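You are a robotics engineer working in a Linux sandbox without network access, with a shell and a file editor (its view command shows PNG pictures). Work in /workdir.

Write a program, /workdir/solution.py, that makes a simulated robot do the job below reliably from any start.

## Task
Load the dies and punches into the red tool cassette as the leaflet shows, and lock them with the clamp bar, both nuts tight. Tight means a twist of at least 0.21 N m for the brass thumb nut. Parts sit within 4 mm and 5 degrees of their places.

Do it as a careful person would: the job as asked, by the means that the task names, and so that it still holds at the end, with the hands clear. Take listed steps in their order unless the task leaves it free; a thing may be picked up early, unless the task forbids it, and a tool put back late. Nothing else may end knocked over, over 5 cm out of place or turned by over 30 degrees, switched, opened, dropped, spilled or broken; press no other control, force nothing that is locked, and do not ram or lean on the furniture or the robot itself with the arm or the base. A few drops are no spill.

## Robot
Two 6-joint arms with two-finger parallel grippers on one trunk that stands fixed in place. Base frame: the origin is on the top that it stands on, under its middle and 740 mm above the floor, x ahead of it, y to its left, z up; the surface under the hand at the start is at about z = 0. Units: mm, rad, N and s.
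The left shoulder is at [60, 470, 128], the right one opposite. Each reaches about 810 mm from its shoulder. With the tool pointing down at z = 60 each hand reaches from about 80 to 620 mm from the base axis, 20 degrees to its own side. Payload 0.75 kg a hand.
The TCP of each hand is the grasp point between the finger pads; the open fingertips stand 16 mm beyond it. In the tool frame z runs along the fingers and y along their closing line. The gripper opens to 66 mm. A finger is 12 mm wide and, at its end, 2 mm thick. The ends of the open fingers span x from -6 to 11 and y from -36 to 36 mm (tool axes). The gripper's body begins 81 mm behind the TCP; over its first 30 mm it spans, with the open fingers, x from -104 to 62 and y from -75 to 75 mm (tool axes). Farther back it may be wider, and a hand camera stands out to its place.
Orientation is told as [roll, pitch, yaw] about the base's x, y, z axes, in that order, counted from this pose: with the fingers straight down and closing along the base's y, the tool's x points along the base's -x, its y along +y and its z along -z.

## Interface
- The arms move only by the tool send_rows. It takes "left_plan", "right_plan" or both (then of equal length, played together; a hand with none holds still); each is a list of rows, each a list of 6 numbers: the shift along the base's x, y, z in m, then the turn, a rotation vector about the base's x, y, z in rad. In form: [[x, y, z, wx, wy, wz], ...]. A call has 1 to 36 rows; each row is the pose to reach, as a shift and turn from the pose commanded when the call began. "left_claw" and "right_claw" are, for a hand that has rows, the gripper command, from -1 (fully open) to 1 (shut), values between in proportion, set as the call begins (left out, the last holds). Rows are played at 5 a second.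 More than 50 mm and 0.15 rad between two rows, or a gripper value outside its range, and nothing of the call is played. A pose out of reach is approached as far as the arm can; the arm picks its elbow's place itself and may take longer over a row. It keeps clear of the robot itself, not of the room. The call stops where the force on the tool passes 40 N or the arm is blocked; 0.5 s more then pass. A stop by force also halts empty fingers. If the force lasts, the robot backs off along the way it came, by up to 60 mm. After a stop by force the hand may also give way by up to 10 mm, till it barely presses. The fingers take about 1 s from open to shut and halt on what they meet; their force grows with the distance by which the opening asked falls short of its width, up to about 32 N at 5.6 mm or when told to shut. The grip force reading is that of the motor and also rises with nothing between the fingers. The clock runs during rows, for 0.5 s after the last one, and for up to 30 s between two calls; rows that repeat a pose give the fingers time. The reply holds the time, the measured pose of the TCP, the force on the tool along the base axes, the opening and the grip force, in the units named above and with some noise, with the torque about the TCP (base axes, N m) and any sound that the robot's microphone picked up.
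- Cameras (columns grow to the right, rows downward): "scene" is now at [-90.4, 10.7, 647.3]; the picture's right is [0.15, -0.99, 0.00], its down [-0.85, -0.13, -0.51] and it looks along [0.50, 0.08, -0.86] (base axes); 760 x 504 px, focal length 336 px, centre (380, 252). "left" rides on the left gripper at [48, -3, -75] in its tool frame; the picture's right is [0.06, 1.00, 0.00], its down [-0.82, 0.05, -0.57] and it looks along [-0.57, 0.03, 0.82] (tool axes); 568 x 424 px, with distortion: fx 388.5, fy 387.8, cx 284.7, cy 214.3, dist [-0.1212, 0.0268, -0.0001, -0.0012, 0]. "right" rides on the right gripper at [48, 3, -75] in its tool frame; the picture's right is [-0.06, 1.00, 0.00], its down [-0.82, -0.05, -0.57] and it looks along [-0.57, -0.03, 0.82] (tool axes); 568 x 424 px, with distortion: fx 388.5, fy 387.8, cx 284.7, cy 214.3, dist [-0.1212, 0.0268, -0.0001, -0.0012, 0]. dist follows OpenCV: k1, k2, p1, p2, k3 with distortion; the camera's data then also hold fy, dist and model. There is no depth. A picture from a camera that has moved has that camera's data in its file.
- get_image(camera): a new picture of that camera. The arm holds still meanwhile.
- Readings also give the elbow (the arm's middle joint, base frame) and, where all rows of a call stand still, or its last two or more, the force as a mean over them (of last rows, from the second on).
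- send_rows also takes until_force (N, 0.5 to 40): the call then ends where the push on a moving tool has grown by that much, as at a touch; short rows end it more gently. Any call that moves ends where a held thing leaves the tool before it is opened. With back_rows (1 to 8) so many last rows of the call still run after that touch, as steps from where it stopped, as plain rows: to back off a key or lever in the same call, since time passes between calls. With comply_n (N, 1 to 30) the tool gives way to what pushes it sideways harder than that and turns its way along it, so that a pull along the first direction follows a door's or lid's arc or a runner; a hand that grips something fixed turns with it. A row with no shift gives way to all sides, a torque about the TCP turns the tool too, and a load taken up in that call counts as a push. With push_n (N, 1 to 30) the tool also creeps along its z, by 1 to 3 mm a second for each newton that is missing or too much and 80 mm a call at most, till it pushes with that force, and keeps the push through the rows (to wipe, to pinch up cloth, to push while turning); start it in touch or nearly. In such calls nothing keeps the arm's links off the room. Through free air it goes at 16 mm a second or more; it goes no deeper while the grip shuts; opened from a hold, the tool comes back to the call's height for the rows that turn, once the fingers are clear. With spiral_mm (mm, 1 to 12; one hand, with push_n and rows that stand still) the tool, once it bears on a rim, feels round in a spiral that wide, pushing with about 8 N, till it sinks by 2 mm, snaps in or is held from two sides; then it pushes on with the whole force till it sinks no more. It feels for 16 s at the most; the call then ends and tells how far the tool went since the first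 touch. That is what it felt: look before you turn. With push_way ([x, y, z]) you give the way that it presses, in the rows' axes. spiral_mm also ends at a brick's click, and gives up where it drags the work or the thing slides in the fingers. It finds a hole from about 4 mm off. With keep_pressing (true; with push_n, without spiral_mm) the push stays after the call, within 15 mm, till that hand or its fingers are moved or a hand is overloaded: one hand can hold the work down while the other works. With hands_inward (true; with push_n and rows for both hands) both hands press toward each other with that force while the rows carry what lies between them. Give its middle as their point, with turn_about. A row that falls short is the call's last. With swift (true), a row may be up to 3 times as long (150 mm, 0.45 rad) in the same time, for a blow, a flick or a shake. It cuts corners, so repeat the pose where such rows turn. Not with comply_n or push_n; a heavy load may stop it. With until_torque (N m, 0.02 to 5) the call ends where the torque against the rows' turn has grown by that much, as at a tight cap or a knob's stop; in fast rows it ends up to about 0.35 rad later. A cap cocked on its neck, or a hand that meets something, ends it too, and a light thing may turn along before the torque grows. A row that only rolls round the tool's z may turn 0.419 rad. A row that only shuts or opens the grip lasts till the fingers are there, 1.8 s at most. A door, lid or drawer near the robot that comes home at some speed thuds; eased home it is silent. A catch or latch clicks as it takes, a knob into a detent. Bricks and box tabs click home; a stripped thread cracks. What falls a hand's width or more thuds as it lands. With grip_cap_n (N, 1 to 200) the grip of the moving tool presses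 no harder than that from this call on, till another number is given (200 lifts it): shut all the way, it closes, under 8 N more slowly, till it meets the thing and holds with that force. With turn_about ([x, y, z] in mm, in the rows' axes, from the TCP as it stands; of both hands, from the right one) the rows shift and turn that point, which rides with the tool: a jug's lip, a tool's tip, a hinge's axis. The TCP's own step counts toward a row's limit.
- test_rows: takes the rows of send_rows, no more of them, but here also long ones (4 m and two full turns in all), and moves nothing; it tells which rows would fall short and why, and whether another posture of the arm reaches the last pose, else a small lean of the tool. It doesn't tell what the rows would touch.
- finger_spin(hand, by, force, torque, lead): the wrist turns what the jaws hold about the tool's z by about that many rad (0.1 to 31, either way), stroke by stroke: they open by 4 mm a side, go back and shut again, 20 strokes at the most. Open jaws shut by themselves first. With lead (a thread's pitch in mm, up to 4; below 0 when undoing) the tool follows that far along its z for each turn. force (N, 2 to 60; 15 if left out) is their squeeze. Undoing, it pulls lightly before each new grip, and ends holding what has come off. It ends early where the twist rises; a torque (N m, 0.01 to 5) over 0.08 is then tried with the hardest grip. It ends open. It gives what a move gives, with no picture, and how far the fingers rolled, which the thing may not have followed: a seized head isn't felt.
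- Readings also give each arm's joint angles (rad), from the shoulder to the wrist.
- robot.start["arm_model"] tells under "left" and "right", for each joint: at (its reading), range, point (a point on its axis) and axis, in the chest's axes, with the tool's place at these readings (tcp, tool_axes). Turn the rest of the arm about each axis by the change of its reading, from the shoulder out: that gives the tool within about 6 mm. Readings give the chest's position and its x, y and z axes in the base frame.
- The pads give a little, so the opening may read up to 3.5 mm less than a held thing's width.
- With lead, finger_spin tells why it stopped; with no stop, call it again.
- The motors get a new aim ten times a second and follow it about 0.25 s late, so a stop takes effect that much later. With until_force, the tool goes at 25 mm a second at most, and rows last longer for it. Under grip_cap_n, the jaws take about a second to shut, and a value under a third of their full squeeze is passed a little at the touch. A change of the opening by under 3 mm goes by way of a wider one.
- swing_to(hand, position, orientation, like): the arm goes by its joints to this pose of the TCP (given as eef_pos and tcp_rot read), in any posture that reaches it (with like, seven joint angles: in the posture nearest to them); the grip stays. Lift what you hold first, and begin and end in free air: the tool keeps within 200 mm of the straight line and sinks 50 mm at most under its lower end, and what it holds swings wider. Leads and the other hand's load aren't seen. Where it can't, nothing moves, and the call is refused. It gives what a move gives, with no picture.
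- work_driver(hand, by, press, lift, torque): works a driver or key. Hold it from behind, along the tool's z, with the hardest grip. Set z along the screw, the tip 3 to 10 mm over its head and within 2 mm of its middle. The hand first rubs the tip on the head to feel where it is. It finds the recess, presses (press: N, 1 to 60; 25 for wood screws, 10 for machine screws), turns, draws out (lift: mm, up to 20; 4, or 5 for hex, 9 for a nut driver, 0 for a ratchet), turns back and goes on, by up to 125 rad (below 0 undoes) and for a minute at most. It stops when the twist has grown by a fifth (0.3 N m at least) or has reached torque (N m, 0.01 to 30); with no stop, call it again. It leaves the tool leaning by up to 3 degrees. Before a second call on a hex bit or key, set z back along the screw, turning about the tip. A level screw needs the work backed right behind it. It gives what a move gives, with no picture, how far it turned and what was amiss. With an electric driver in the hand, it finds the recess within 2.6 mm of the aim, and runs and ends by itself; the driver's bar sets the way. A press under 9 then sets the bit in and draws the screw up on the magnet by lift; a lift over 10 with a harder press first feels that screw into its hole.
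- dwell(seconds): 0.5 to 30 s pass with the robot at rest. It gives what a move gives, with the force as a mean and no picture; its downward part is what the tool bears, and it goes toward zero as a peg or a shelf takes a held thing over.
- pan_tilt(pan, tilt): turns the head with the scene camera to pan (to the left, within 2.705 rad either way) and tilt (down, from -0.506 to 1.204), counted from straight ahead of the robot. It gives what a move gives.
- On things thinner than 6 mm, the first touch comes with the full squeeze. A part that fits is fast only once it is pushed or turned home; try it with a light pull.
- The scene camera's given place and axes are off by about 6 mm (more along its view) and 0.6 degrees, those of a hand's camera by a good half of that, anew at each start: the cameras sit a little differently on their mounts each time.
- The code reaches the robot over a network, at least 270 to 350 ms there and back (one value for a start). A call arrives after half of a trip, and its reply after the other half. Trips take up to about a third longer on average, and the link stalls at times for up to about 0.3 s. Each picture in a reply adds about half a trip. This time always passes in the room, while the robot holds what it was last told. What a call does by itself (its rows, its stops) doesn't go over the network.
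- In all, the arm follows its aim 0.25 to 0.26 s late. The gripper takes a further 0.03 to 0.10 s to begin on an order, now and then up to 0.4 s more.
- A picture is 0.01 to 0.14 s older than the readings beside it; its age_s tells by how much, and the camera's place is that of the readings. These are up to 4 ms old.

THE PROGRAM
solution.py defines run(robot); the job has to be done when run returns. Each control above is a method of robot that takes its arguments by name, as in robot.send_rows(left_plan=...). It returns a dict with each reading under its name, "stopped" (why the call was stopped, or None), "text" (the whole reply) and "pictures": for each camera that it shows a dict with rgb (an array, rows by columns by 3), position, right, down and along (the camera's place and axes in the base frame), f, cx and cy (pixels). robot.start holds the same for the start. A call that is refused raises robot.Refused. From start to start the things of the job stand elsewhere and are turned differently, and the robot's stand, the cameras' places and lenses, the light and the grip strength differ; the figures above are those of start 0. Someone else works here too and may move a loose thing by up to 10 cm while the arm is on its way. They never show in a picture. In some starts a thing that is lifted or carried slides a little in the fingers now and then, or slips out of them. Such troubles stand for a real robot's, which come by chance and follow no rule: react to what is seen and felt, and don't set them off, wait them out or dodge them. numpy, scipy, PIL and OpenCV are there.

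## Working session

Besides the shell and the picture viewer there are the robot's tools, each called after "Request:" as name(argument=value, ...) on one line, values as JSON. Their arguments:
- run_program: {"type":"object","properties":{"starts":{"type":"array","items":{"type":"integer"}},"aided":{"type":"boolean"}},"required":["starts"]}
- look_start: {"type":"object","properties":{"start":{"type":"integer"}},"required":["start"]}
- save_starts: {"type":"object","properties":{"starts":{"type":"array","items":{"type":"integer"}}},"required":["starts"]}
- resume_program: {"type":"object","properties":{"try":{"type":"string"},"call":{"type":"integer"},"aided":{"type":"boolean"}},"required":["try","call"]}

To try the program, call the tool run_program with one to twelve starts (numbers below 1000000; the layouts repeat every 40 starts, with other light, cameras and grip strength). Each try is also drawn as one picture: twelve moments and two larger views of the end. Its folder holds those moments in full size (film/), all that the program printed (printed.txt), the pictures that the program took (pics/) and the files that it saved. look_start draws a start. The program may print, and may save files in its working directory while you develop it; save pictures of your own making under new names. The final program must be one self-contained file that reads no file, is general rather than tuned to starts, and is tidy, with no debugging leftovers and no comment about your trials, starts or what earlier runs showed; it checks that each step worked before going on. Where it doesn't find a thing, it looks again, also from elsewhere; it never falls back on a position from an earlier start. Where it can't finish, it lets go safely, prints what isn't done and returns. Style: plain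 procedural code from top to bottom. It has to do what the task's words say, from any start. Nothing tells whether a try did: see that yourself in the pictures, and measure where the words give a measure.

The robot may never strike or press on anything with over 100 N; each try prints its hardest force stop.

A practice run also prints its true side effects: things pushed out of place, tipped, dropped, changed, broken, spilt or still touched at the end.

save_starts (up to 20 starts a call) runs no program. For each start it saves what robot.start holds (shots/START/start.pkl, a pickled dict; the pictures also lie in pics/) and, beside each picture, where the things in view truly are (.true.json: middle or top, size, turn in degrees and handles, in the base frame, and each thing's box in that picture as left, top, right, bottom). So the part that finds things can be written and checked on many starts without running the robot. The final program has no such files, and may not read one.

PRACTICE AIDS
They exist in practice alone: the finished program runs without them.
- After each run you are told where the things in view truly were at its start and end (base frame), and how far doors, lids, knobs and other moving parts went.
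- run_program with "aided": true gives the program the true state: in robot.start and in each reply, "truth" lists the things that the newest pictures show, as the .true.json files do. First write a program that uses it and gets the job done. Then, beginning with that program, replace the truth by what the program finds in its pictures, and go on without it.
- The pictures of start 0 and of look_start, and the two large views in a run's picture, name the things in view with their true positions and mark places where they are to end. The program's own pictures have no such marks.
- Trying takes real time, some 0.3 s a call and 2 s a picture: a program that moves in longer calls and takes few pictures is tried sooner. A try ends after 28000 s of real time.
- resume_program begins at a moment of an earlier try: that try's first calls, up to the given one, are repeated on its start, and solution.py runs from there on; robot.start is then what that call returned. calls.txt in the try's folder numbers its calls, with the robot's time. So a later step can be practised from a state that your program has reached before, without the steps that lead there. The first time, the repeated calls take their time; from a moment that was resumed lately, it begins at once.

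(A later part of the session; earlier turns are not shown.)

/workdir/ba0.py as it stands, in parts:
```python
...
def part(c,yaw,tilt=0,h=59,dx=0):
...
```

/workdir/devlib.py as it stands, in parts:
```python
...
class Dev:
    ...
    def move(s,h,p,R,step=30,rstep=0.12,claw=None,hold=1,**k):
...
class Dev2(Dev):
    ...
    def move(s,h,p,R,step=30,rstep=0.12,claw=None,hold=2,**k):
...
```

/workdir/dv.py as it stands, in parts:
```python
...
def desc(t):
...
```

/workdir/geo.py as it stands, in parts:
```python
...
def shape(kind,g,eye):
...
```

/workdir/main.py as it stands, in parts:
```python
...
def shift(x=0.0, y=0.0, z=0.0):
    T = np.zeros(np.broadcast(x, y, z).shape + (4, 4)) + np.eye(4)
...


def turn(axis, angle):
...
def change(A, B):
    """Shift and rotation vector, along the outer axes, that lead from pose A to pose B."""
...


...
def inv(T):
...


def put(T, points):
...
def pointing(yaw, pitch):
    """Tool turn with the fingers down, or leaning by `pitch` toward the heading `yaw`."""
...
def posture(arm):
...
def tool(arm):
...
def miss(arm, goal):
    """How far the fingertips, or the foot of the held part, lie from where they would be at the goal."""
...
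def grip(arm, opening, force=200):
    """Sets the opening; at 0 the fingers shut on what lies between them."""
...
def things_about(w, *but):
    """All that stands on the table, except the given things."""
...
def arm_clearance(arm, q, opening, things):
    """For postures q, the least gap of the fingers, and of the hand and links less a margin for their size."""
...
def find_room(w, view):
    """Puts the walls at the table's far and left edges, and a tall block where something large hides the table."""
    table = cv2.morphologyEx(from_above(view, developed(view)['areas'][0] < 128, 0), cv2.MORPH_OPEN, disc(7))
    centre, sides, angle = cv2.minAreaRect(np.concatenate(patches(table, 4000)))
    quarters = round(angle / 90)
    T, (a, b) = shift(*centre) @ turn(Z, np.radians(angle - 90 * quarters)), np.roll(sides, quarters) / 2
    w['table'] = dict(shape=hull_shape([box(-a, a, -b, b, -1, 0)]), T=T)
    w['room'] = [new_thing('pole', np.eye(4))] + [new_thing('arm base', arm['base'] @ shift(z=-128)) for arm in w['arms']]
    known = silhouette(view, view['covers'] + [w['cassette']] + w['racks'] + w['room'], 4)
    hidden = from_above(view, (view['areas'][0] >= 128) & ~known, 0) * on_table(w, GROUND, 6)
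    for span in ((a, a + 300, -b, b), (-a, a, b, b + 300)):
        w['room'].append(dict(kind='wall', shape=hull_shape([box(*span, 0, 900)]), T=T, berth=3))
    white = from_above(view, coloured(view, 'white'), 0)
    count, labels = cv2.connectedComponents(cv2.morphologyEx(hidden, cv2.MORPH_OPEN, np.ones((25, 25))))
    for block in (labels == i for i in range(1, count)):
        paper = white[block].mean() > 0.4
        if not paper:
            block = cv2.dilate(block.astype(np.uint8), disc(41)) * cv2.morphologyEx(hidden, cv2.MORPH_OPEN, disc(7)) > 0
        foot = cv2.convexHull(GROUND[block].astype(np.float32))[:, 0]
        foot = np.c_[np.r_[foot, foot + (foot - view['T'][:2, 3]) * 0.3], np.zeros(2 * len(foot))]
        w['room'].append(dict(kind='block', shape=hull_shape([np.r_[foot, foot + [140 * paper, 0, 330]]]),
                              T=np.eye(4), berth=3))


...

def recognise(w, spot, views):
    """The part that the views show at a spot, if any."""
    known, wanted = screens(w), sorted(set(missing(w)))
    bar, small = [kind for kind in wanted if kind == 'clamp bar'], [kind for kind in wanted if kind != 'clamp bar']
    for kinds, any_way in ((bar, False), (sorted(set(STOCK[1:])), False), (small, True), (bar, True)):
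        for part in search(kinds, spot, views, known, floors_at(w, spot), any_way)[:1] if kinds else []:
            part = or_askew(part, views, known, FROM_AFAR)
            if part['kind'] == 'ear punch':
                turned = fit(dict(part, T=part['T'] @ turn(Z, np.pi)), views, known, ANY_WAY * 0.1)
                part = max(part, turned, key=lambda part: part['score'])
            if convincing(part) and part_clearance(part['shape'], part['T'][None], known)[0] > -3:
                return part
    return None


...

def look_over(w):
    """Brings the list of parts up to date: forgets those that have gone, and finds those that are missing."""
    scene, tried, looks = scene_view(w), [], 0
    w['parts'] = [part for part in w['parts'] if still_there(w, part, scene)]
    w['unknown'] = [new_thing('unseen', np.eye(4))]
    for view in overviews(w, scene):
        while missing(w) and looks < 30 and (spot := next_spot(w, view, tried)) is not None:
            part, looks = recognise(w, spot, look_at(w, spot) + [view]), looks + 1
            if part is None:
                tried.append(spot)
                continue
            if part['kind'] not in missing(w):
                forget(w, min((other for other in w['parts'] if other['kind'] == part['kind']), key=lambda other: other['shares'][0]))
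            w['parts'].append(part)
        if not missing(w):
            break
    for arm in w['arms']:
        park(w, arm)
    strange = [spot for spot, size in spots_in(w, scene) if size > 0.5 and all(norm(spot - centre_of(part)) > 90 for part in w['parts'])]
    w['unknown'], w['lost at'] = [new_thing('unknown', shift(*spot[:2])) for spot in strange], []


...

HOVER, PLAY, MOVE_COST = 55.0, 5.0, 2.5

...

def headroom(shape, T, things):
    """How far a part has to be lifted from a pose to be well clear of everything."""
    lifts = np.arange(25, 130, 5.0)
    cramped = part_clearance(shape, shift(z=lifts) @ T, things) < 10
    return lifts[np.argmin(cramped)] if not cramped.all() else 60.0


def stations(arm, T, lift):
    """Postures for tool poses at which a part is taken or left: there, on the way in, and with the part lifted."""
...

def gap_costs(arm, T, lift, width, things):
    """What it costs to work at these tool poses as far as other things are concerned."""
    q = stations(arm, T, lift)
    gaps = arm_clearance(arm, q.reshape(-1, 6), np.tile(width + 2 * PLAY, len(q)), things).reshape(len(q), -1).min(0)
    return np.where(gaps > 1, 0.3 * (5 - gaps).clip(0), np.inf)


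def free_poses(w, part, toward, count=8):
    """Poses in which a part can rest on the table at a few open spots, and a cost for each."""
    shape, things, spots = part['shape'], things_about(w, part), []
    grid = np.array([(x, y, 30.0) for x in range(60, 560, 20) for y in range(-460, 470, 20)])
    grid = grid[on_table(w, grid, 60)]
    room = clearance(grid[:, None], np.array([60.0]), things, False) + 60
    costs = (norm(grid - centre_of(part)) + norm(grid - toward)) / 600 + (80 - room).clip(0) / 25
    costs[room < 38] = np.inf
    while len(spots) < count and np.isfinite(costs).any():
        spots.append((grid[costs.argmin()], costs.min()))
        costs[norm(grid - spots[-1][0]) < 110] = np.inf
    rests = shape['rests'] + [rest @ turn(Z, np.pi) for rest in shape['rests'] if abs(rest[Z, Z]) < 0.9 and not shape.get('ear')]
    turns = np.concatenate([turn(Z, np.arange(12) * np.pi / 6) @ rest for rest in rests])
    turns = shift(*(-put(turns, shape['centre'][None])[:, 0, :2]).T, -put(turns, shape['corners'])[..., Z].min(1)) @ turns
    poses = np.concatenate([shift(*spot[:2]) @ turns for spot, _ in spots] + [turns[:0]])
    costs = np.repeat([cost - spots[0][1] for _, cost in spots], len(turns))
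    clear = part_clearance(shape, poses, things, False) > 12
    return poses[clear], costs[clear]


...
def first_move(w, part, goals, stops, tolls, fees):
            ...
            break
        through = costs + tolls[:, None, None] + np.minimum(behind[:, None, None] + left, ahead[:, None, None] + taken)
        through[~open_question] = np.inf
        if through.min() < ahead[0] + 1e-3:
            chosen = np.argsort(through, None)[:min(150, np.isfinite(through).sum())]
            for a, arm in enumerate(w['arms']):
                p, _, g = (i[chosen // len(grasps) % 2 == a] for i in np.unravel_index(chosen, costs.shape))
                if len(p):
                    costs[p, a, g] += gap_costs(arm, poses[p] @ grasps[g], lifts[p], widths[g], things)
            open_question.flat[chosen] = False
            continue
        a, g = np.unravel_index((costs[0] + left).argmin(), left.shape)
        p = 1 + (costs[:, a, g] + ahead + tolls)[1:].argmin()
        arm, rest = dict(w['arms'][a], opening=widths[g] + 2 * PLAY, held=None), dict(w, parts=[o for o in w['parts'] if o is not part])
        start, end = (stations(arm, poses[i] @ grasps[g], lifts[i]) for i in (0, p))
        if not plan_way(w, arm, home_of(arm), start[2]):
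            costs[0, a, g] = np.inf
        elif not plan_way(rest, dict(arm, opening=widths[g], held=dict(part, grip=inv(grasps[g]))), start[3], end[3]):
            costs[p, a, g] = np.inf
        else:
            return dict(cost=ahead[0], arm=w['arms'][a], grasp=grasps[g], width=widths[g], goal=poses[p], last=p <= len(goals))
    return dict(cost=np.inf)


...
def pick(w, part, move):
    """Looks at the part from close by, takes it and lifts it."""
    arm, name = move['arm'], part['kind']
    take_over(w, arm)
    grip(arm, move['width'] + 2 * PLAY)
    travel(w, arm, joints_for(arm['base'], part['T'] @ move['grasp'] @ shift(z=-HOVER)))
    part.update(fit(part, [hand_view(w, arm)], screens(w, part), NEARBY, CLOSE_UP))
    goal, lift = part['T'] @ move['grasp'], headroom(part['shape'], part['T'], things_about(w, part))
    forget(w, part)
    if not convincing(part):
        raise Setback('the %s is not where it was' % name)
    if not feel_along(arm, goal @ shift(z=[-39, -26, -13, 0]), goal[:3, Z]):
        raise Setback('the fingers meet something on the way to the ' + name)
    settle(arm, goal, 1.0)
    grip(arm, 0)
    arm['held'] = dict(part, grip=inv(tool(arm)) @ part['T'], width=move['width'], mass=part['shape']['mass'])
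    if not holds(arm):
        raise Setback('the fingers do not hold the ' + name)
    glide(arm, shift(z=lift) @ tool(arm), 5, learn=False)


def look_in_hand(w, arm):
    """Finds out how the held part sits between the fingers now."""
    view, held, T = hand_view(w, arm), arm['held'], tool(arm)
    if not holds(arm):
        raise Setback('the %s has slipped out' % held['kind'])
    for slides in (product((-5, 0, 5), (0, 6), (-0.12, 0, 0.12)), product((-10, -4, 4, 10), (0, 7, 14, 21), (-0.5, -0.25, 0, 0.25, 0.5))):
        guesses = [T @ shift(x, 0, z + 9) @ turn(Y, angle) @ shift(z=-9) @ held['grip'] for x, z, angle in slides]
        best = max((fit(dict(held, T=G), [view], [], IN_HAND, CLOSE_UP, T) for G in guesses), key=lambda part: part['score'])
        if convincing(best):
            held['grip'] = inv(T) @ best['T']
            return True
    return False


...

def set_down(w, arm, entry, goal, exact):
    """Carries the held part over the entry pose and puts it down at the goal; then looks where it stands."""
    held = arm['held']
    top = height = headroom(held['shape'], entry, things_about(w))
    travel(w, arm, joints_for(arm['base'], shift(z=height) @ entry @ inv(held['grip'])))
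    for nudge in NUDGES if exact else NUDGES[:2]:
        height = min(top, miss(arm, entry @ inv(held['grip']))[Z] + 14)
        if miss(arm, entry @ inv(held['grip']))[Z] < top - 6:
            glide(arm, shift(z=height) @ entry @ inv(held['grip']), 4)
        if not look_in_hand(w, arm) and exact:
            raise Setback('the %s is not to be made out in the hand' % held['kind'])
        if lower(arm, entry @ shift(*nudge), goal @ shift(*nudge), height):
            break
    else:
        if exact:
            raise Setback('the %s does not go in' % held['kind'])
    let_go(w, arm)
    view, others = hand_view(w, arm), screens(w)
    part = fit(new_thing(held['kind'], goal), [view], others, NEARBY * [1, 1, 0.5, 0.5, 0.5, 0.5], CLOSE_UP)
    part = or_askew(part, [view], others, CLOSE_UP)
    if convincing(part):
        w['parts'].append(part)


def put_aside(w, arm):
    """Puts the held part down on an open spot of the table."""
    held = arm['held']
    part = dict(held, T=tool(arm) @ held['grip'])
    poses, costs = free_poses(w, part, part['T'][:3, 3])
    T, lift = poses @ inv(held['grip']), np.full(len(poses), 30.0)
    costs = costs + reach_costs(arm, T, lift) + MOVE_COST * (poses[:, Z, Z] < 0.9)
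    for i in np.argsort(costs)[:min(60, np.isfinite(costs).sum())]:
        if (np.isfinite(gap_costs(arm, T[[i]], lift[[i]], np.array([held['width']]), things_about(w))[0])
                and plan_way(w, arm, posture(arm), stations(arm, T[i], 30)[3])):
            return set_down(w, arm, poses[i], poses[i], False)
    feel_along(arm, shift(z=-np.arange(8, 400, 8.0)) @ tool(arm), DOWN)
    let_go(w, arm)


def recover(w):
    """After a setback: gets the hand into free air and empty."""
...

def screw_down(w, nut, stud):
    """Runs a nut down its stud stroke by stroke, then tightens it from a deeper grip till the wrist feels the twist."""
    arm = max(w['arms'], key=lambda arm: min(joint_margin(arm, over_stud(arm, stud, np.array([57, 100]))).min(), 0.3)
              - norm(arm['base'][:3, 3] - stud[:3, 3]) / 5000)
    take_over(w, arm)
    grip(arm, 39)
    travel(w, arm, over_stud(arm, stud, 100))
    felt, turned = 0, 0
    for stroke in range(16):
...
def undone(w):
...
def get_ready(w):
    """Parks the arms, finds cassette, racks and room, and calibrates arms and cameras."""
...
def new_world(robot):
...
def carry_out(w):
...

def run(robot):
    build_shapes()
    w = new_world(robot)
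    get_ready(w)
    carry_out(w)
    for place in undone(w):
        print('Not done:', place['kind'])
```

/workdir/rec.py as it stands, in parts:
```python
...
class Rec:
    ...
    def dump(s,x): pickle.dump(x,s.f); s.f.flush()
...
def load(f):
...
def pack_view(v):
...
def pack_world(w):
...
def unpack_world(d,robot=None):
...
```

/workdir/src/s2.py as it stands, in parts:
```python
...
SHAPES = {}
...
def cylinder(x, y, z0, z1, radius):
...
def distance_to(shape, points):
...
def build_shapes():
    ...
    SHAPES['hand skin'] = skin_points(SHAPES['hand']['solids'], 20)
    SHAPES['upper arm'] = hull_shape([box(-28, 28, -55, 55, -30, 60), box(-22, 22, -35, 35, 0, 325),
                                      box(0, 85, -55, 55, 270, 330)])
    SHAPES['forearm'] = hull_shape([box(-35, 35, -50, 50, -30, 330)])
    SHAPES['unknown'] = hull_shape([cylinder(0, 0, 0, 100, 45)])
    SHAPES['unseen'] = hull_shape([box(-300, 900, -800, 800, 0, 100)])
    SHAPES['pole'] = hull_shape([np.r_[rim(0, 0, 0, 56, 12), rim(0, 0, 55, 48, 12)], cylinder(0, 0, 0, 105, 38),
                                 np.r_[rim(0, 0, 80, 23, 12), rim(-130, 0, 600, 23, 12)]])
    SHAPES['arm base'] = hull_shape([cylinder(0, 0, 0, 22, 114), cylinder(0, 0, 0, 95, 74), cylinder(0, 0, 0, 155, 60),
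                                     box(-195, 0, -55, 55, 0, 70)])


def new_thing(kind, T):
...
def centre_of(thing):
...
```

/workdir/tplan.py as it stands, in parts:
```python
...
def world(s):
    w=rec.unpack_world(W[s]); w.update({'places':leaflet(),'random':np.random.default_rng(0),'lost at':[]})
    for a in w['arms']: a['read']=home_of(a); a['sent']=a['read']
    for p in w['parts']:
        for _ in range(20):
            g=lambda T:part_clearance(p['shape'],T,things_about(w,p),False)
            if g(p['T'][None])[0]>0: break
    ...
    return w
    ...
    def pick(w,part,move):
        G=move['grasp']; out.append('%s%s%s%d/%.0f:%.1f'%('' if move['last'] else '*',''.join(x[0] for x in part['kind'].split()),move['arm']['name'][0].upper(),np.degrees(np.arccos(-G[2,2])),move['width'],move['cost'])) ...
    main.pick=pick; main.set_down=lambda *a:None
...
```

View /tmp/o.png

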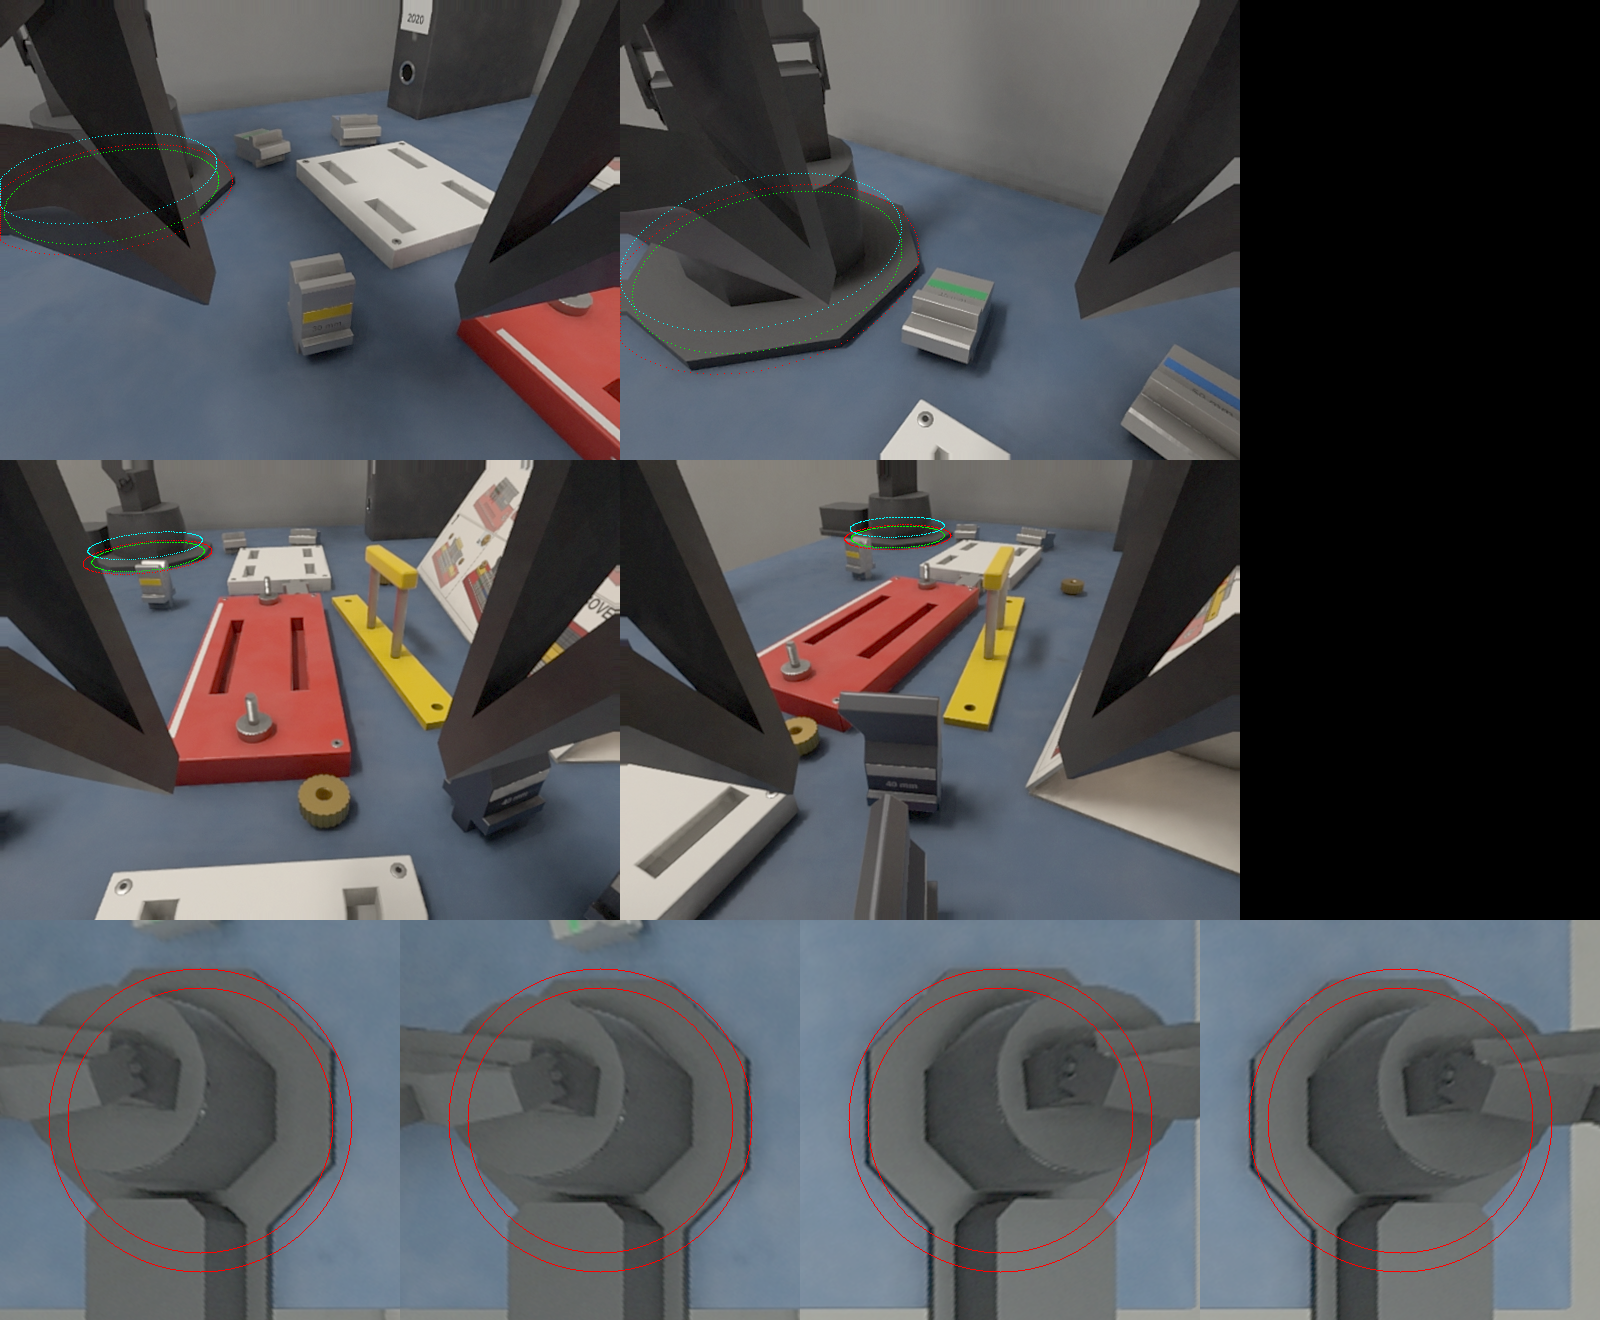

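```bash
cd /workdir; python3 - <<'EOF'
def sub(f,a,b):
    s=open(f).read(); assert s.count(a)==1,(f,a,s.count(a)); open(f,'w').write(s.replace(a,b))
sub('src/s2.py',"cylinder(0, 0, 0, 22, 114)","cylinder(0, 0, 0, 7, 118)")
sub('src/s5.py',"""    w['room'] = [new_thing('pole', np.eye(4))] + [new_thing('arm base', arm['base'] @ shift(z=-128)) for arm in w['arms']]
""","""    w['room'] = [dict(new_thing('pole', np.eye(4)), berth=5)]
    w['room'] += [new_thing('arm base', shift(*arm['base'][:2, 3])) for arm in w['arms']]
""")
s=open('src/s7.py').read()
a=s.index('HOVER, PLAY'); b=s.index('def headroom(')
s=s[:a]+'''HOVER, MOVE_COST = 55.0, 2.5
PLAYS = (5.0, 2.4)


def holds_on(shape):
    """Where the pads may take a part: the point between them, the heading across their line, the width,
    how far along the fingers that point may lie, and a cost."""
    if shape['family'] == 'nut':
        return [((0, 0, 11.2), yaw, 29.7, (9, 12), 0) for yaw in np.arange(4) * np.pi / 4]
    if shape['family'] == 'bar':
        return ([((x, 0, 85.6), 0, 15.3, (9, 12), abs(x) / 10) for x in (-10, 0, 10)]
                + [((x, 0, 26), np.pi / 2, 9.8, (9,), 4) for x in (-34, 34)])
    by_the_ends = [((0, 0, z), np.pi / 2, shape['length'], (9, 14, 19), 0.3 + abs(z - shape['weight_at'][Z]) / 15)
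                   for z in (20, 31, 42)]
    across = [(36, 26, 0), (47, 26, 0.4)] if shape['family'] == 'die' else [(35, 26, 0), (63, 13.8, 0.8)]
    return by_the_ends + [((0, 0, z), 0, width, (9, 13), cost) for z, width, cost in across]


def grasps_of(shape):
    """Poses of the tool in the part's frame, their widths and their costs."""
    if 'grasps' not in shape:
        finger, found = SHAPES['finger skin'], []
        for point, yaw, width, depths, cost in holds_on(shape):
            skin = np.concatenate([(finger + [0, width / 2 + 1, 0]) * [1, side, 1] for side in (1, -1)])
            for pitch, roll, depth in product(np.radians(np.arange(-180, 180, 7.5)), (0, np.pi), depths):
                T = shift(*point) @ pointing(yaw, pitch) @ turn(Z, roll) @ shift(-2.5, 0, -depth)
                if distance_to(shape, put(T, skin)).min() > 0.9 and distance_to(shape, put(T, SHAPES['hand skin'])).min() > 8:
                    found.append((T, width, cost + 0.15 * (depth - 9) + 0.7 * min(abs(pitch), 1)))
        shape['grasps'] = [np.array(column) for column in zip(*found)]
    return shape['grasps']


'''+s[b:]
a=s.index('def gap_costs('); b=s.index('def free_poses(')
s=s[:a]+'''def gap_costs(arm, T, lift, width, things):
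    """What it costs to work at these tool poses as far as other things are concerned, for each of the plays."""
    q, costs = stations(arm, T, lift), np.full((len(PLAYS), len(T)), np.inf)
    for i, play in enumerate(PLAYS):
        rows = np.flatnonzero(costs.min(0) > i)
        if len(rows):
            opening = np.tile(width[rows] + 2 * play, len(q))
            gaps = arm_clearance(arm, q[:, rows].reshape(-1, 6), opening, things).reshape(len(q), -1).min(0)
            costs[i, rows] = np.where(gaps > -1.5, i + 0.3 * (5 - gaps).clip(0) + 3 * (1 - gaps).clip(0), np.inf)
    return costs


'''+s[b:]
open('src/s7.py','w').write(s)
sub('src/s7.py',"lifts[p], widths[g], things)\n            open","lifts[p], widths[g], things).min(0)\n            open")
sub('src/s7.py',"""        arm, rest = dict(w['arms'][a], opening=widths[g] + 2 * PLAY, held=None), dict(w, parts=[o for o in w['parts'] if o is not part])
""","""        opening = widths[g] + 2 * PLAYS[gap_costs(w['arms'][a], poses[0] @ grasps[[g]], lifts[:1], widths[[g]], things).argmin()]
        arm, rest = dict(w['arms'][a], opening=opening, held=None), dict(w, parts=[o for o in w['parts'] if o is not part])
""")
sub('src/s7.py',"width=widths[g], goal=poses[p], last","width=widths[g], opening=opening,\n                        goal=poses[p], last")
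sub('src/s8.py',"grip(arm, move['width'] + 2 * PLAY)","grip(arm, move['opening'])")
sub('src/s8.py',"np.array([held['width']]), things_about(w))[0])","np.array([held['width']]), things_about(w)).min())")
sub('tplan.py',"    for a in w['arms']: a['read']","    w['room'][0]['berth']=5\n    for a in w['arms']: a['read']")
sub('tplan.py',"move['cost'])); part","move['cost'])+('!' if move['opening']<move['width']+9 else '')); part")
EOF
./build.sh; python3 tplan.py 7 20 34 | cut -c1-300
cat > devrun.py <<'EOF'
"""dev wrapper: logs, snapshots, resume"""
import sys,os,time,pickle,traceback,resource
import numpy as np
import main,rec
from main import *
from dv import desc
def snapshot(w):
    d=rec.pack_world(w); d.update({k:w[k] for k in ('places','lost at')}); d['at']=w['at work'] and w['at work']['name']; return d
def restore(d,robot):
    w=rec.unpack_world(d,robot); w.update({k:d[k] for k in ('places','lost at')}); w['random']=np.random.default_rng(0)
    w['at work']=next((a for a in w['arms'] if a['name']==d['at']),None); return w
def hook(R,out,snaps=None,views=None):
    def log(*a): print('%4d %5.0f'%(R.n,R.clock),*a,file=out,flush=True)
    def wrap(name,fn):
        keep=getattr(main,name); setattr(main,name,lambda *a,**k:fn(keep,*a,**k))
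    def snap(tag,w):
        if snaps: pickle.dump((R.n,tag,snapshot(w)),snaps); snaps.flush()
    def truth(): return [(t['name'][:12],t['centre'],t['yaw'],t.get('tilt')) for t in (R.truth or [])]
    def look_over_(f,w):
        snap('look_over',w); n=[p['kind'] for p in w['parts']]; f(w); log('look_over: had',len(n),'now',len(w['parts']),'unknown',[centre_of(t)[:2] for t in w['unknown']]); snap('looked',w)
    def still(f,w,p,s):
        r=f(w,p,s)
        if not r: log('  gone?',desc(p))
        return r
    def recognise_(f,w,spot,vs):
        if views: pickle.dump((R.n,'recognise',snapshot(w),[rec.pack_view(v) for v in vs],spot),views); views.flush()
        t=time.process_time(); r=f(w,spot,vs); log('  spot',spot[:2],len(vs),r and desc(r),'cpu %.0f'%(time.process_time()-t)); return r
    def hand_view_(f,w,arm):
        v=f(w,arm); who=sys._getframe(2).f_code.co_name
        if views and who in ('pick','look_in_hand','set_down','screw_down'): pickle.dump((R.n,who,snapshot(w),[rec.pack_view(v)],arm['name']),views); views.flush()
        return v
    def plan_(f,w,part,goal,var):
        t=time.process_time(); m=f(w,part,goal,var)
        log('PLAN',desc(part)[:62],m and '%s cost %.1f theta %.0f width %.1f open %.1f last %s -> %s'%(m['arm']['name'],m['cost'],np.degrees(np.arccos(-m['grasp'][2,2])),m['width'],m['opening'],m['last'],desc(new_thing(part['kind'],m['goal']))[13:]),'cpu %.0f'%(time.process_time()-t)); return m
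    def fit_(f,thing,*a,**k):
        r=f(thing,*a,**k); who=sys._getframe(2).f_code.co_name
        if who in ('pick','set_down','screw_down'): log('  fit',who,desc(r),'moved',change(thing['T'],r['T'])*[1,1,1,57.3,57.3,57.3])
        return r
    def askew_(f,thing,*a):
        r=f(thing,*a)
        if r is not thing: log('  askew',desc(r))
        return r
    def inhand_(f,w,arm):
        g=arm['held']['grip']; t=time.process_time(); r=f(w,arm); P=shift(z=9); log('  in hand',r,'open',arm['opening'],'slid',change(P,arm['held']['grip']@inv(g)@P)*[1,1,1,57.3,57.3,57.3],'cpu %.0f'%(time.process_time()-t)); return r
    def feel_(f,arm,aims,way,learn=True):
        ms=[]; keep=main.glide
        def g(a,aim,*r,**k): keep(a,aim,*r,**k); ms.append('%.1f,%.1f,%.1f'%tuple(miss(a,aim)))
        main.glide=g
        try: r=f(arm,aims,way,learn)
        finally: main.glide=keep
        log('  feel',r,' '.join(ms[-7:])); return r
    def lower_(f,arm,entry,goal,h):
        r=f(arm,entry,goal,h); log('  lower from %.0f'%h,r,'miss',miss(arm,goal@inv(arm['held']['grip'])),'rot',change(goal,tool(arm)@arm['held']['grip'])[3:]*57.3); return r
    def leave_(f,arm,stud):
        log('  nut: z %.1f spin %.2f lag %.0f twist %.2f open %.1f'%(tool(arm)[2,3],posture(arm)[5],1000*(arm['sent']-arm['read'])[5],arm['twist'],arm['opening']),[t for t in truth() if 'brass' in t[0] and t[1][2]>30]); f(arm,stud)
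    def recover_(f,w): snap('recover',w); log('RECOVER',traceback.format_exc(limit=-1).strip().split('\n')[-1]); f(w)
    def send_(f,arm,c,**k):
        try: return f(arm,c,**k)
        except Setback as e: log('  STOP',e,sys._getframe(2).f_code.co_name,sys._getframe(3).f_code.co_name,tool(arm)[:3,3]); raise
    for n,fn in dict(look_over=look_over_,still_there=still,recognise=recognise_,hand_view=hand_view_,plan_move=plan_,fit=fit_,or_askew=askew_,look_in_hand=inhand_,feel_along=feel_,lower=lower_,leave_nut=leave_,recover=recover_,send=send_).items(): wrap(n,fn)
    main.print=lambda *a:(log('PRINT',*a),print(R.n,*a)) 
    return log
def run(robot,resume=None):
    R=rec.Rec(robot); log=hook(R,open('trace.txt','w'),open('snaps.pk','wb'),open('views.pk','wb')); t0=time.time()
    try:
        if not resume: main.run(R)
        else:
            folder,call=resume; build_shapes(); R.n=call
            n,tag,d=[s for s in rec.load('/workdir/runs/%s/snaps.pk'%folder) if s[0]==call][0]; w=restore(d,R)
            if tag=='recover': main.recover(w)
            main.carry_out(w); main.report(w)
    except Exception: log(traceback.format_exc()); print(traceback.format_exc(limit=-2))
    print('calls %d clock %.0f cpu %.0f real %.0f MB %.0f'%(R.n,R.clock,time.process_time(),time.time()-t0,resource.getrusage(0).ru_maxrss/1e3))
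EOF
cat > solution.py <<'EOF'
import sys; sys.path.insert(0,'/workdir')
import devrun
def run(robot): devrun.run(robot)
EOF
python3 - <<'EOF'
def sub(f,a,b):
    s=open(f).read(); assert s.count(a)==1,(f,a,s.count(a)); open(f,'w').write(s.replace(a,b))
sub('/workdir/src/s9.py',"""def run(robot):
    build_shapes()
    w = new_world(robot)
    get_ready(w)
    carry_out(w)
    for place in undone(w):
        print('Not done:', place['kind'])
""","""def report(w):
    for place in undone(w):
        print('Not done:', place['kind'])
    if not undone(w):
        print('All parts are in the cassette and both nuts are tight.')


def run(robot):
    build_shapes()
    w = new_world(robot)
    get_ready(w)
    carry_out(w)
    report(w)
""")
EOF
./build.sh; python3 -c "import devrun"
```

```text
7 21s epL0/26:2.5 *epR67/40:9.6 epR0/26:2.5 *opR119/34:10.9 *opR67/34:7.4 opR14/26:2.7 bpR7/26:2.6 gdL0/26:2.5 rdL15/26:2.7 bdL0/26:2.5 ydL0/26:2.5 cbL7/15:2.6 nR37/30:4.4 nR0/30:2.8
20 14s epL7/26:2.6 epR0/26:2.5 opR14/26:2.7 *bpR67/24:9.3! bpL7/26:2.6 gdL0/26:2.5 rdL0/26:2.5 bdL0/26:2.5 ydL0/26:2.5 cbR14/15:2.7 nL0/30:2.8 nR0/30:2.8
34 16s epR15/26:2.7 epR0/26:2.5 opL7/26:2.6 bpR7/26:2.6 gdL0/26:2.5 rdL0/26:2.5 bdL0/26:2.5 *ydL142/30:11.3 *ydL45/30:6.2 ydL0/26:2.5 cbR14/15:2.7 nL0/30:2.8 nR0/30:2.8
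```

Request:
run_program(starts=[52,55,59,45], aided=true)

```text
start 52: the program ran to its end; ended at 1143 s after 361 calls; force stops 24, the hardest at 40 N; side effects: tl punch0 is still touched; picture: runs/025_start52/film.png
truly, at the start (base frame, mm): green-banded die middle [198.0, 317.0, 30.0], turned 116.0 degrees; red-banded die middle [212.0, 560.0, 30.0], turned 77.0 degrees; blue-banded die middle [470.0, 398.0, 30.0], turned 99.0 degrees; yellow-banded die middle [204.0, 224.0, 30.0], turned 39.0 degrees; ear punch middle [443.0, -232.0, 40.0], turned -51.0 degrees; orange-banded punch middle [462.0, -44.0, 40.0], turned 86.0 degrees; blue-banded punch middle [134.0, -180.0, 40.0], turned 145.0 degrees; ear punch middle [99.0, 114.0, 40.0], turned -156.0 degrees; clamp bar middle [399.0, 152.0, 47.0], turned -83.0 degrees; brass thumb nut middle [467.0, 177.0, 9.0], turned -10.0 degrees; brass thumb nut middle [131.0, -296.0, 9.0], turned 127.0 degrees; leaflet middle [638.0, 57.0, 133.0], turned -81.0 degrees
truly, at the end (base frame, mm): green-banded die middle [198.0, 317.0, 30.0], turned 116.0 degrees; red-banded die middle [212.0, 560.0, 30.0], turned 77.0 degrees; blue-banded die middle [470.0, 398.0, 30.0], turned 99.0 degrees; yellow-banded die middle [204.0, 224.0, 30.0], turned 39.0 degrees; ear punch middle [131.0, 87.0, 55.0], turned -66.0 degrees; orange-banded punch middle [462.0, -44.0, 40.0], turned 86.0 degrees; blue-banded punch middle [134.0, -180.0, 40.0], turned 145.0 degrees; ear punch middle [322.0, 187.0, 50.0], turned 90.0 degrees; clamp bar middle [399.0, 152.0, 47.0], turned -83.0 degrees; brass thumb nut middle [131.0, -296.0, 9.0], turned 127.0 degrees
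hand): the force on the tool passed its limit at 40 N (the readings are from after the stop); the commanded pose is now the measured one
333 Setback: stopped in row 3 (right hand): the force on the tool passed its limit at 40 N (the readings are from after the stop); the commanded pose is now the measured one
335 Setback: stopped in row 3 (right hand): the force on the tool passed its limit at 40 N (the readings are from after the stop); the commanded pose is now the measured one
338 Setback: stopped in row 4 (right hand): the force on the tool passed its limit at 40 N (the readings are from after the stop); the commanded pose is now the measured one
340 Setback: stopped in row 3 (right hand): the force on the tool passed its limit at 40 N (the readings are from after the stop); the commanded pose is now the measured one
342 Setback: stopped in row 4 (right hand): the force on the tool passed its limit at 40 N (the readings are from after the stop); the commanded pose is now the measured one
345 Setback: stopped in row 3 (right hand): the force on the tool passed its limit at 40 N (the readings are from after the stop); the commanded pose is now the measured one
347 Setback: stopped in row 3 (right hand): the force on the tool passed its limit at 40 N (the readings are from after the stop); the commanded pose is now the measured one
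350 Setback: stopped in row 3 (right hand): the force on the tool passed its limit at 40 N (the readings are from after the stop); the commanded pose is now the measured one
353 Setback: stopped in row 3 (right hand): the force on the tool passed its limit at 40 N (the readings are from after the stop); the commanded pose is now the measured one
355 Setback: stopped in row 3 (right hand): the force on the tool passed its limit at 40 N (the readings are from after the stop); the commanded pose is now the measured one
358 Setback: stopped in row 3 (right hand): the force on the tool passed its limit at 40 N (the readings are from after the stop); the commanded pose is now the measured one
361 Setback: stopped in row 3 (right hand): the force on the tool passed its limit at 40 N (the readings are from after the stop); the commanded pose is now the measured one
361 Not done: ear punch
361 Not done: orange punch
361 Not done: blue punch
361 Not done: green die
361 Not done: red die
361 Not done: blue die
361 Not done: yellow die
361 Not done: clamp bar
361 Not done: nut
361 Not done: nut
calls 361 clock 1143 cpu 196 real 936 MB 290

start 55: the program ran to its end; ended at 1625 s after 716 calls; force stops 19, the hardest at 40 N; side effects: none; picture: runs/025_start55/film.png
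truly, at the start (base frame, mm): green-banded die middle [420.0, 241.0, 30.0], turned 160.0 degrees; red-banded die middle [79.0, 261.0, 30.0], turned -34.0 degrees; blue-banded die middle [157.0, 74.0, 30.0], turned -7.0 degrees; yellow-banded die middle [149.0, 241.0, 30.0], turned 39.0 degrees; ear punch middle [395.0, -141.0, 40.0], turned -5.0 degrees; orange-banded punch middle [170.0, -151.0, 40.0], turned 122.0 degrees; blue-banded punch middle [447.0, -270.0, 40.0], turned 5.0 degrees; ear punch middle [171.0, -275.0, 40.0], turned 26.0 degrees; clamp bar middle [436.0, 38.0, 47.0], turned -89.0 degrees; brass thumb nut middle [102.0, 152.0, 9.0], turned 89.0 degrees; brass thumb nut middle [170.0, -45.0, 9.0], turned -98.0 degrees; leaflet middle [611.0, 101.0, 133.0], turned -90.0 degrees
truly, at the end (base frame, mm): green-banded die middle [258.0, 81.0, 40.0], turned 90.0 degrees; red-banded die middle [258.0, 51.0, 40.0], turned -90.0 degrees; blue-banded die middle [258.0, 16.0, 40.0], turned -90.0 degrees; yellow-banded die middle [258.0, -24.0, 40.0], turned -90.0 degrees; ear punch middle [322.0, 87.0, 50.0], turned 90.0 degrees; orange-banded punch middle [322.0, 44.0, 50.0], turned -90.0 degrees; blue-banded punch middle [322.0, 12.0, 50.0], turned -91.0 degrees; ear punch middle [322.0, -27.0, 50.0], turned -90.0 degrees; clamp bar middle [290.0, 31.0, 79.0], turned -90.0 degrees; brass thumb nut middle [290.0, 148.0, 49.0], turned 157.0 degrees; brass thumb nut middle [290.0, -88.0, 49.0], turned -49.0 degrees; ring binder middle [620.0, 560.0, 159.0], turned -88.0 degrees
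ollow a straight way
125 Setback: the right arm cannot follow a straight way
126 Setback: the right arm cannot follow a straight way
128 Setback: stopped in row 3 (right hand): the force on the tool passed its limit at 40 N (the readings are from after the stop); the commanded pose is now the measured one
130 Setback: stopped in row 4 (right hand): the force on the tool passed its limit at 40 N (the readings are from after the stop); the commanded pose is now the measured one
132 Setback: stopped in row 3 (right hand): the force on the tool passed its limit at 40 N (the readings are from after the stop); the commanded pose is now the measured one
134 Setback: stopped in row 3 (right hand): the force on the tool passed its limit at 40 N (the readings are from after the stop); the commanded pose is now the measured one
137 Setback: stopped in row 3 (right hand): the force on the tool passed its limit at 40 N (the readings are from after the stop); the commanded pose is now the measured one
139 Setback: stopped in row 3 (right hand): the force on the tool passed its limit at 40 N (the readings are from after the stop); the commanded pose is now the measured one
142 Setback: stopped in row 3 (right hand): the force on the tool passed its limit at 40 N (the readings are from after the stop); the commanded pose is now the measured one
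144 Setback: stopped in row 3 (right hand): the force on the tool passed its limit at 40 N (the readings are from after the stop); the commanded pose is now the measured one
146 Setback: stopped in row 4 (right hand): the force on the tool passed its limit at 40 N (the readings are from after the stop); the commanded pose is now the measured one
148 Setback: stopped in row 4 (right hand): the force on the tool passed its limit at 40 N (the readings are from after the stop); the commanded pose is now the measured one
150 Setback: stopped in row 4 (right hand): the force on the tool passed its limit at 40 N (the readings are from after the stop); the commanded pose is now the measured one
152 Setback: stopped in row 4 (right hand): the force on the tool passed its limit at 40 N (the readings are from after the stop); the commanded pose is now the measured one
154 Setback: stopped in row 3 (right hand): the force on the tool passed its limit at 40 N (the readings are from after the stop); the commanded pose is now the measured one
716 All parts are in the cassette and both nuts are tight.
calls 716 clock 1624 cpu 119 real 1284 MB 284

start 59: the program ran to its end; ended at 3537 s after 1185 calls; force stops 0; side effects: none; picture: runs/025_start59/film.png
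truly, at the start (base frame, mm): green-banded die middle [272.0, 443.0, 30.0], turned 157.0 degrees; red-banded die middle [199.0, 189.0, 30.0], turned 64.0 degrees; blue-banded die middle [364.0, 193.0, 30.0], turned -22.0 degrees; yellow-banded die middle [423.0, 320.0, 30.0], turned 138.0 degrees; ear punch middle [286.0, -389.0, 40.0], turned 55.0 degrees; orange-banded punch middle [354.0, -442.0, 40.0], turned -8.0 degrees; blue-banded punch middle [143.0, -147.0, 40.0], turned -58.0 degrees; ear punch middle [124.0, 49.0, 40.0], turned 144.0 degrees; clamp bar middle [414.0, -63.0, 47.0], turned 98.0 degrees; brass thumb nut middle [54.0, 100.0, 9.0], turned 15.0 degrees; brass thumb nut middle [448.0, -343.0, 9.0], turned -139.0 degrees; leaflet middle [640.0, -27.0, 133.0], turned -98.0 degrees
truly, at the end (base frame, mm): green-banded die middle [258.0, 81.0, 40.0], turned 90.0 degrees; red-banded die middle [258.0, 51.0, 40.0], turned 90.0 degrees; blue-banded die middle [258.0, 16.0, 40.0], turned -90.0 degrees; yellow-banded die middle [258.0, -24.0, 40.0], turned 90.0 degrees; ear punch middle [322.0, -27.0, 50.0], turned -90.0 degrees; orange-banded punch middle [322.0, 43.0, 50.0], turned -90.0 degrees; blue-banded punch middle [322.0, 11.0, 50.0], turned -90.0 degrees; ear punch middle [322.0, 87.0, 50.0], turned 90.0 degrees; clamp bar middle [291.0, 30.0, 79.0], turned 90.0 degrees; brass thumb nut middle [290.0, 148.0, 49.0], turned 91.0 degrees; brass thumb nut middle [290.0, -88.0, 50.0], turned -35.0 degrees; ring binder middle [620.0, 560.0, 159.0], turned -88.0 degrees
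635 Setback: the nut is not on its stud
699 Setback: no nut is to be found
767 Setback: no nut is to be found
832 Setback: no nut is to be found
903 Setback: no nut is to be found
970 Setback: no nut is to be found
1044 Setback: no nut is to be found
1109 Setback: no nut is to be found
1185 Not done: nut
calls 1185 clock 3537 cpu 545 real 2837 MB 289

start 45: the program ran to its end; ended at 1731 s after 790 calls; force stops 1, the hardest at 40 N; side effects: none; picture: runs/025_start45/film.png
truly, at the start (base frame, mm): green-banded die middle [406.0, 199.0, 30.0], turned -177.0 degrees; red-banded die middle [188.0, 59.0, 30.0], turned -80.0 degrees; blue-banded die middle [110.0, -44.0, 30.0], turned 179.0 degrees; yellow-banded die middle [180.0, 167.0, 30.0], turned 103.0 degrees; ear punch middle [444.0, -456.0, 14.0], turned 67.0 degrees; orange-banded punch middle [328.0, -529.0, 14.0], turned 37.0 degrees; blue-banded punch middle [309.0, -241.0, 26.0], turned 88.0 degrees; ear punch middle [194.0, -102.0, 40.0], turned -159.0 degrees; clamp bar middle [425.0, 24.0, 47.0], turned 76.0 degrees; brass thumb nut middle [427.0, 255.0, 9.0], turned -74.0 degrees; brass thumb nut middle [222.0, -536.0, 9.0], turned 50.0 degrees; ring binder middle [620.0, 460.0, 159.0], turned -88.0 degrees; pen pot middle [690.0, -570.0, 49.0], turned -90.0 degrees
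truly, at the end (base frame, mm): green-banded die middle [258.0, -19.0, 40.0], turned -90.0 degrees; red-banded die middle [258.0, -49.0, 40.0], turned -90.0 degrees; blue-banded die middle [258.0, -84.0, 40.0], turned -90.0 degrees; yellow-banded die middle [258.0, -124.0, 40.0], turned 90.0 degrees; ear punch middle [322.0, -127.0, 50.0], turned -90.0 degrees; orange-banded punch middle [322.0, -56.0, 50.0], turned 90.0 degrees; blue-banded punch middle [322.0, -89.0, 50.0], turned 90.0 degrees; ear punch middle [322.0, -13.0, 50.0], turned 90.0 degrees; clamp bar middle [291.0, -69.0, 79.0], turned 90.0 degrees; brass thumb nut middle [290.0, 48.0, 49.0], turned -24.0 degrees; brass thumb nut middle [290.0, -188.0, 49.0], turned 115.0 degrees; ring binder middle [620.0, 460.0, 159.0], turned -88.0 degrees
217 Setback: the orange punch is not to be made out in the hand
309 Setback: the green die is not to be made out in the hand
423 Setback: stopped in row 3 (left hand): the force on the tool passed its limit at 40 N (the readings are from after the stop); the commanded pose is now the measured one
790 All parts are in the cassette and both nuts are tight.
calls 790 clock 1730 cpu 126 real 1347 MB 333
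```

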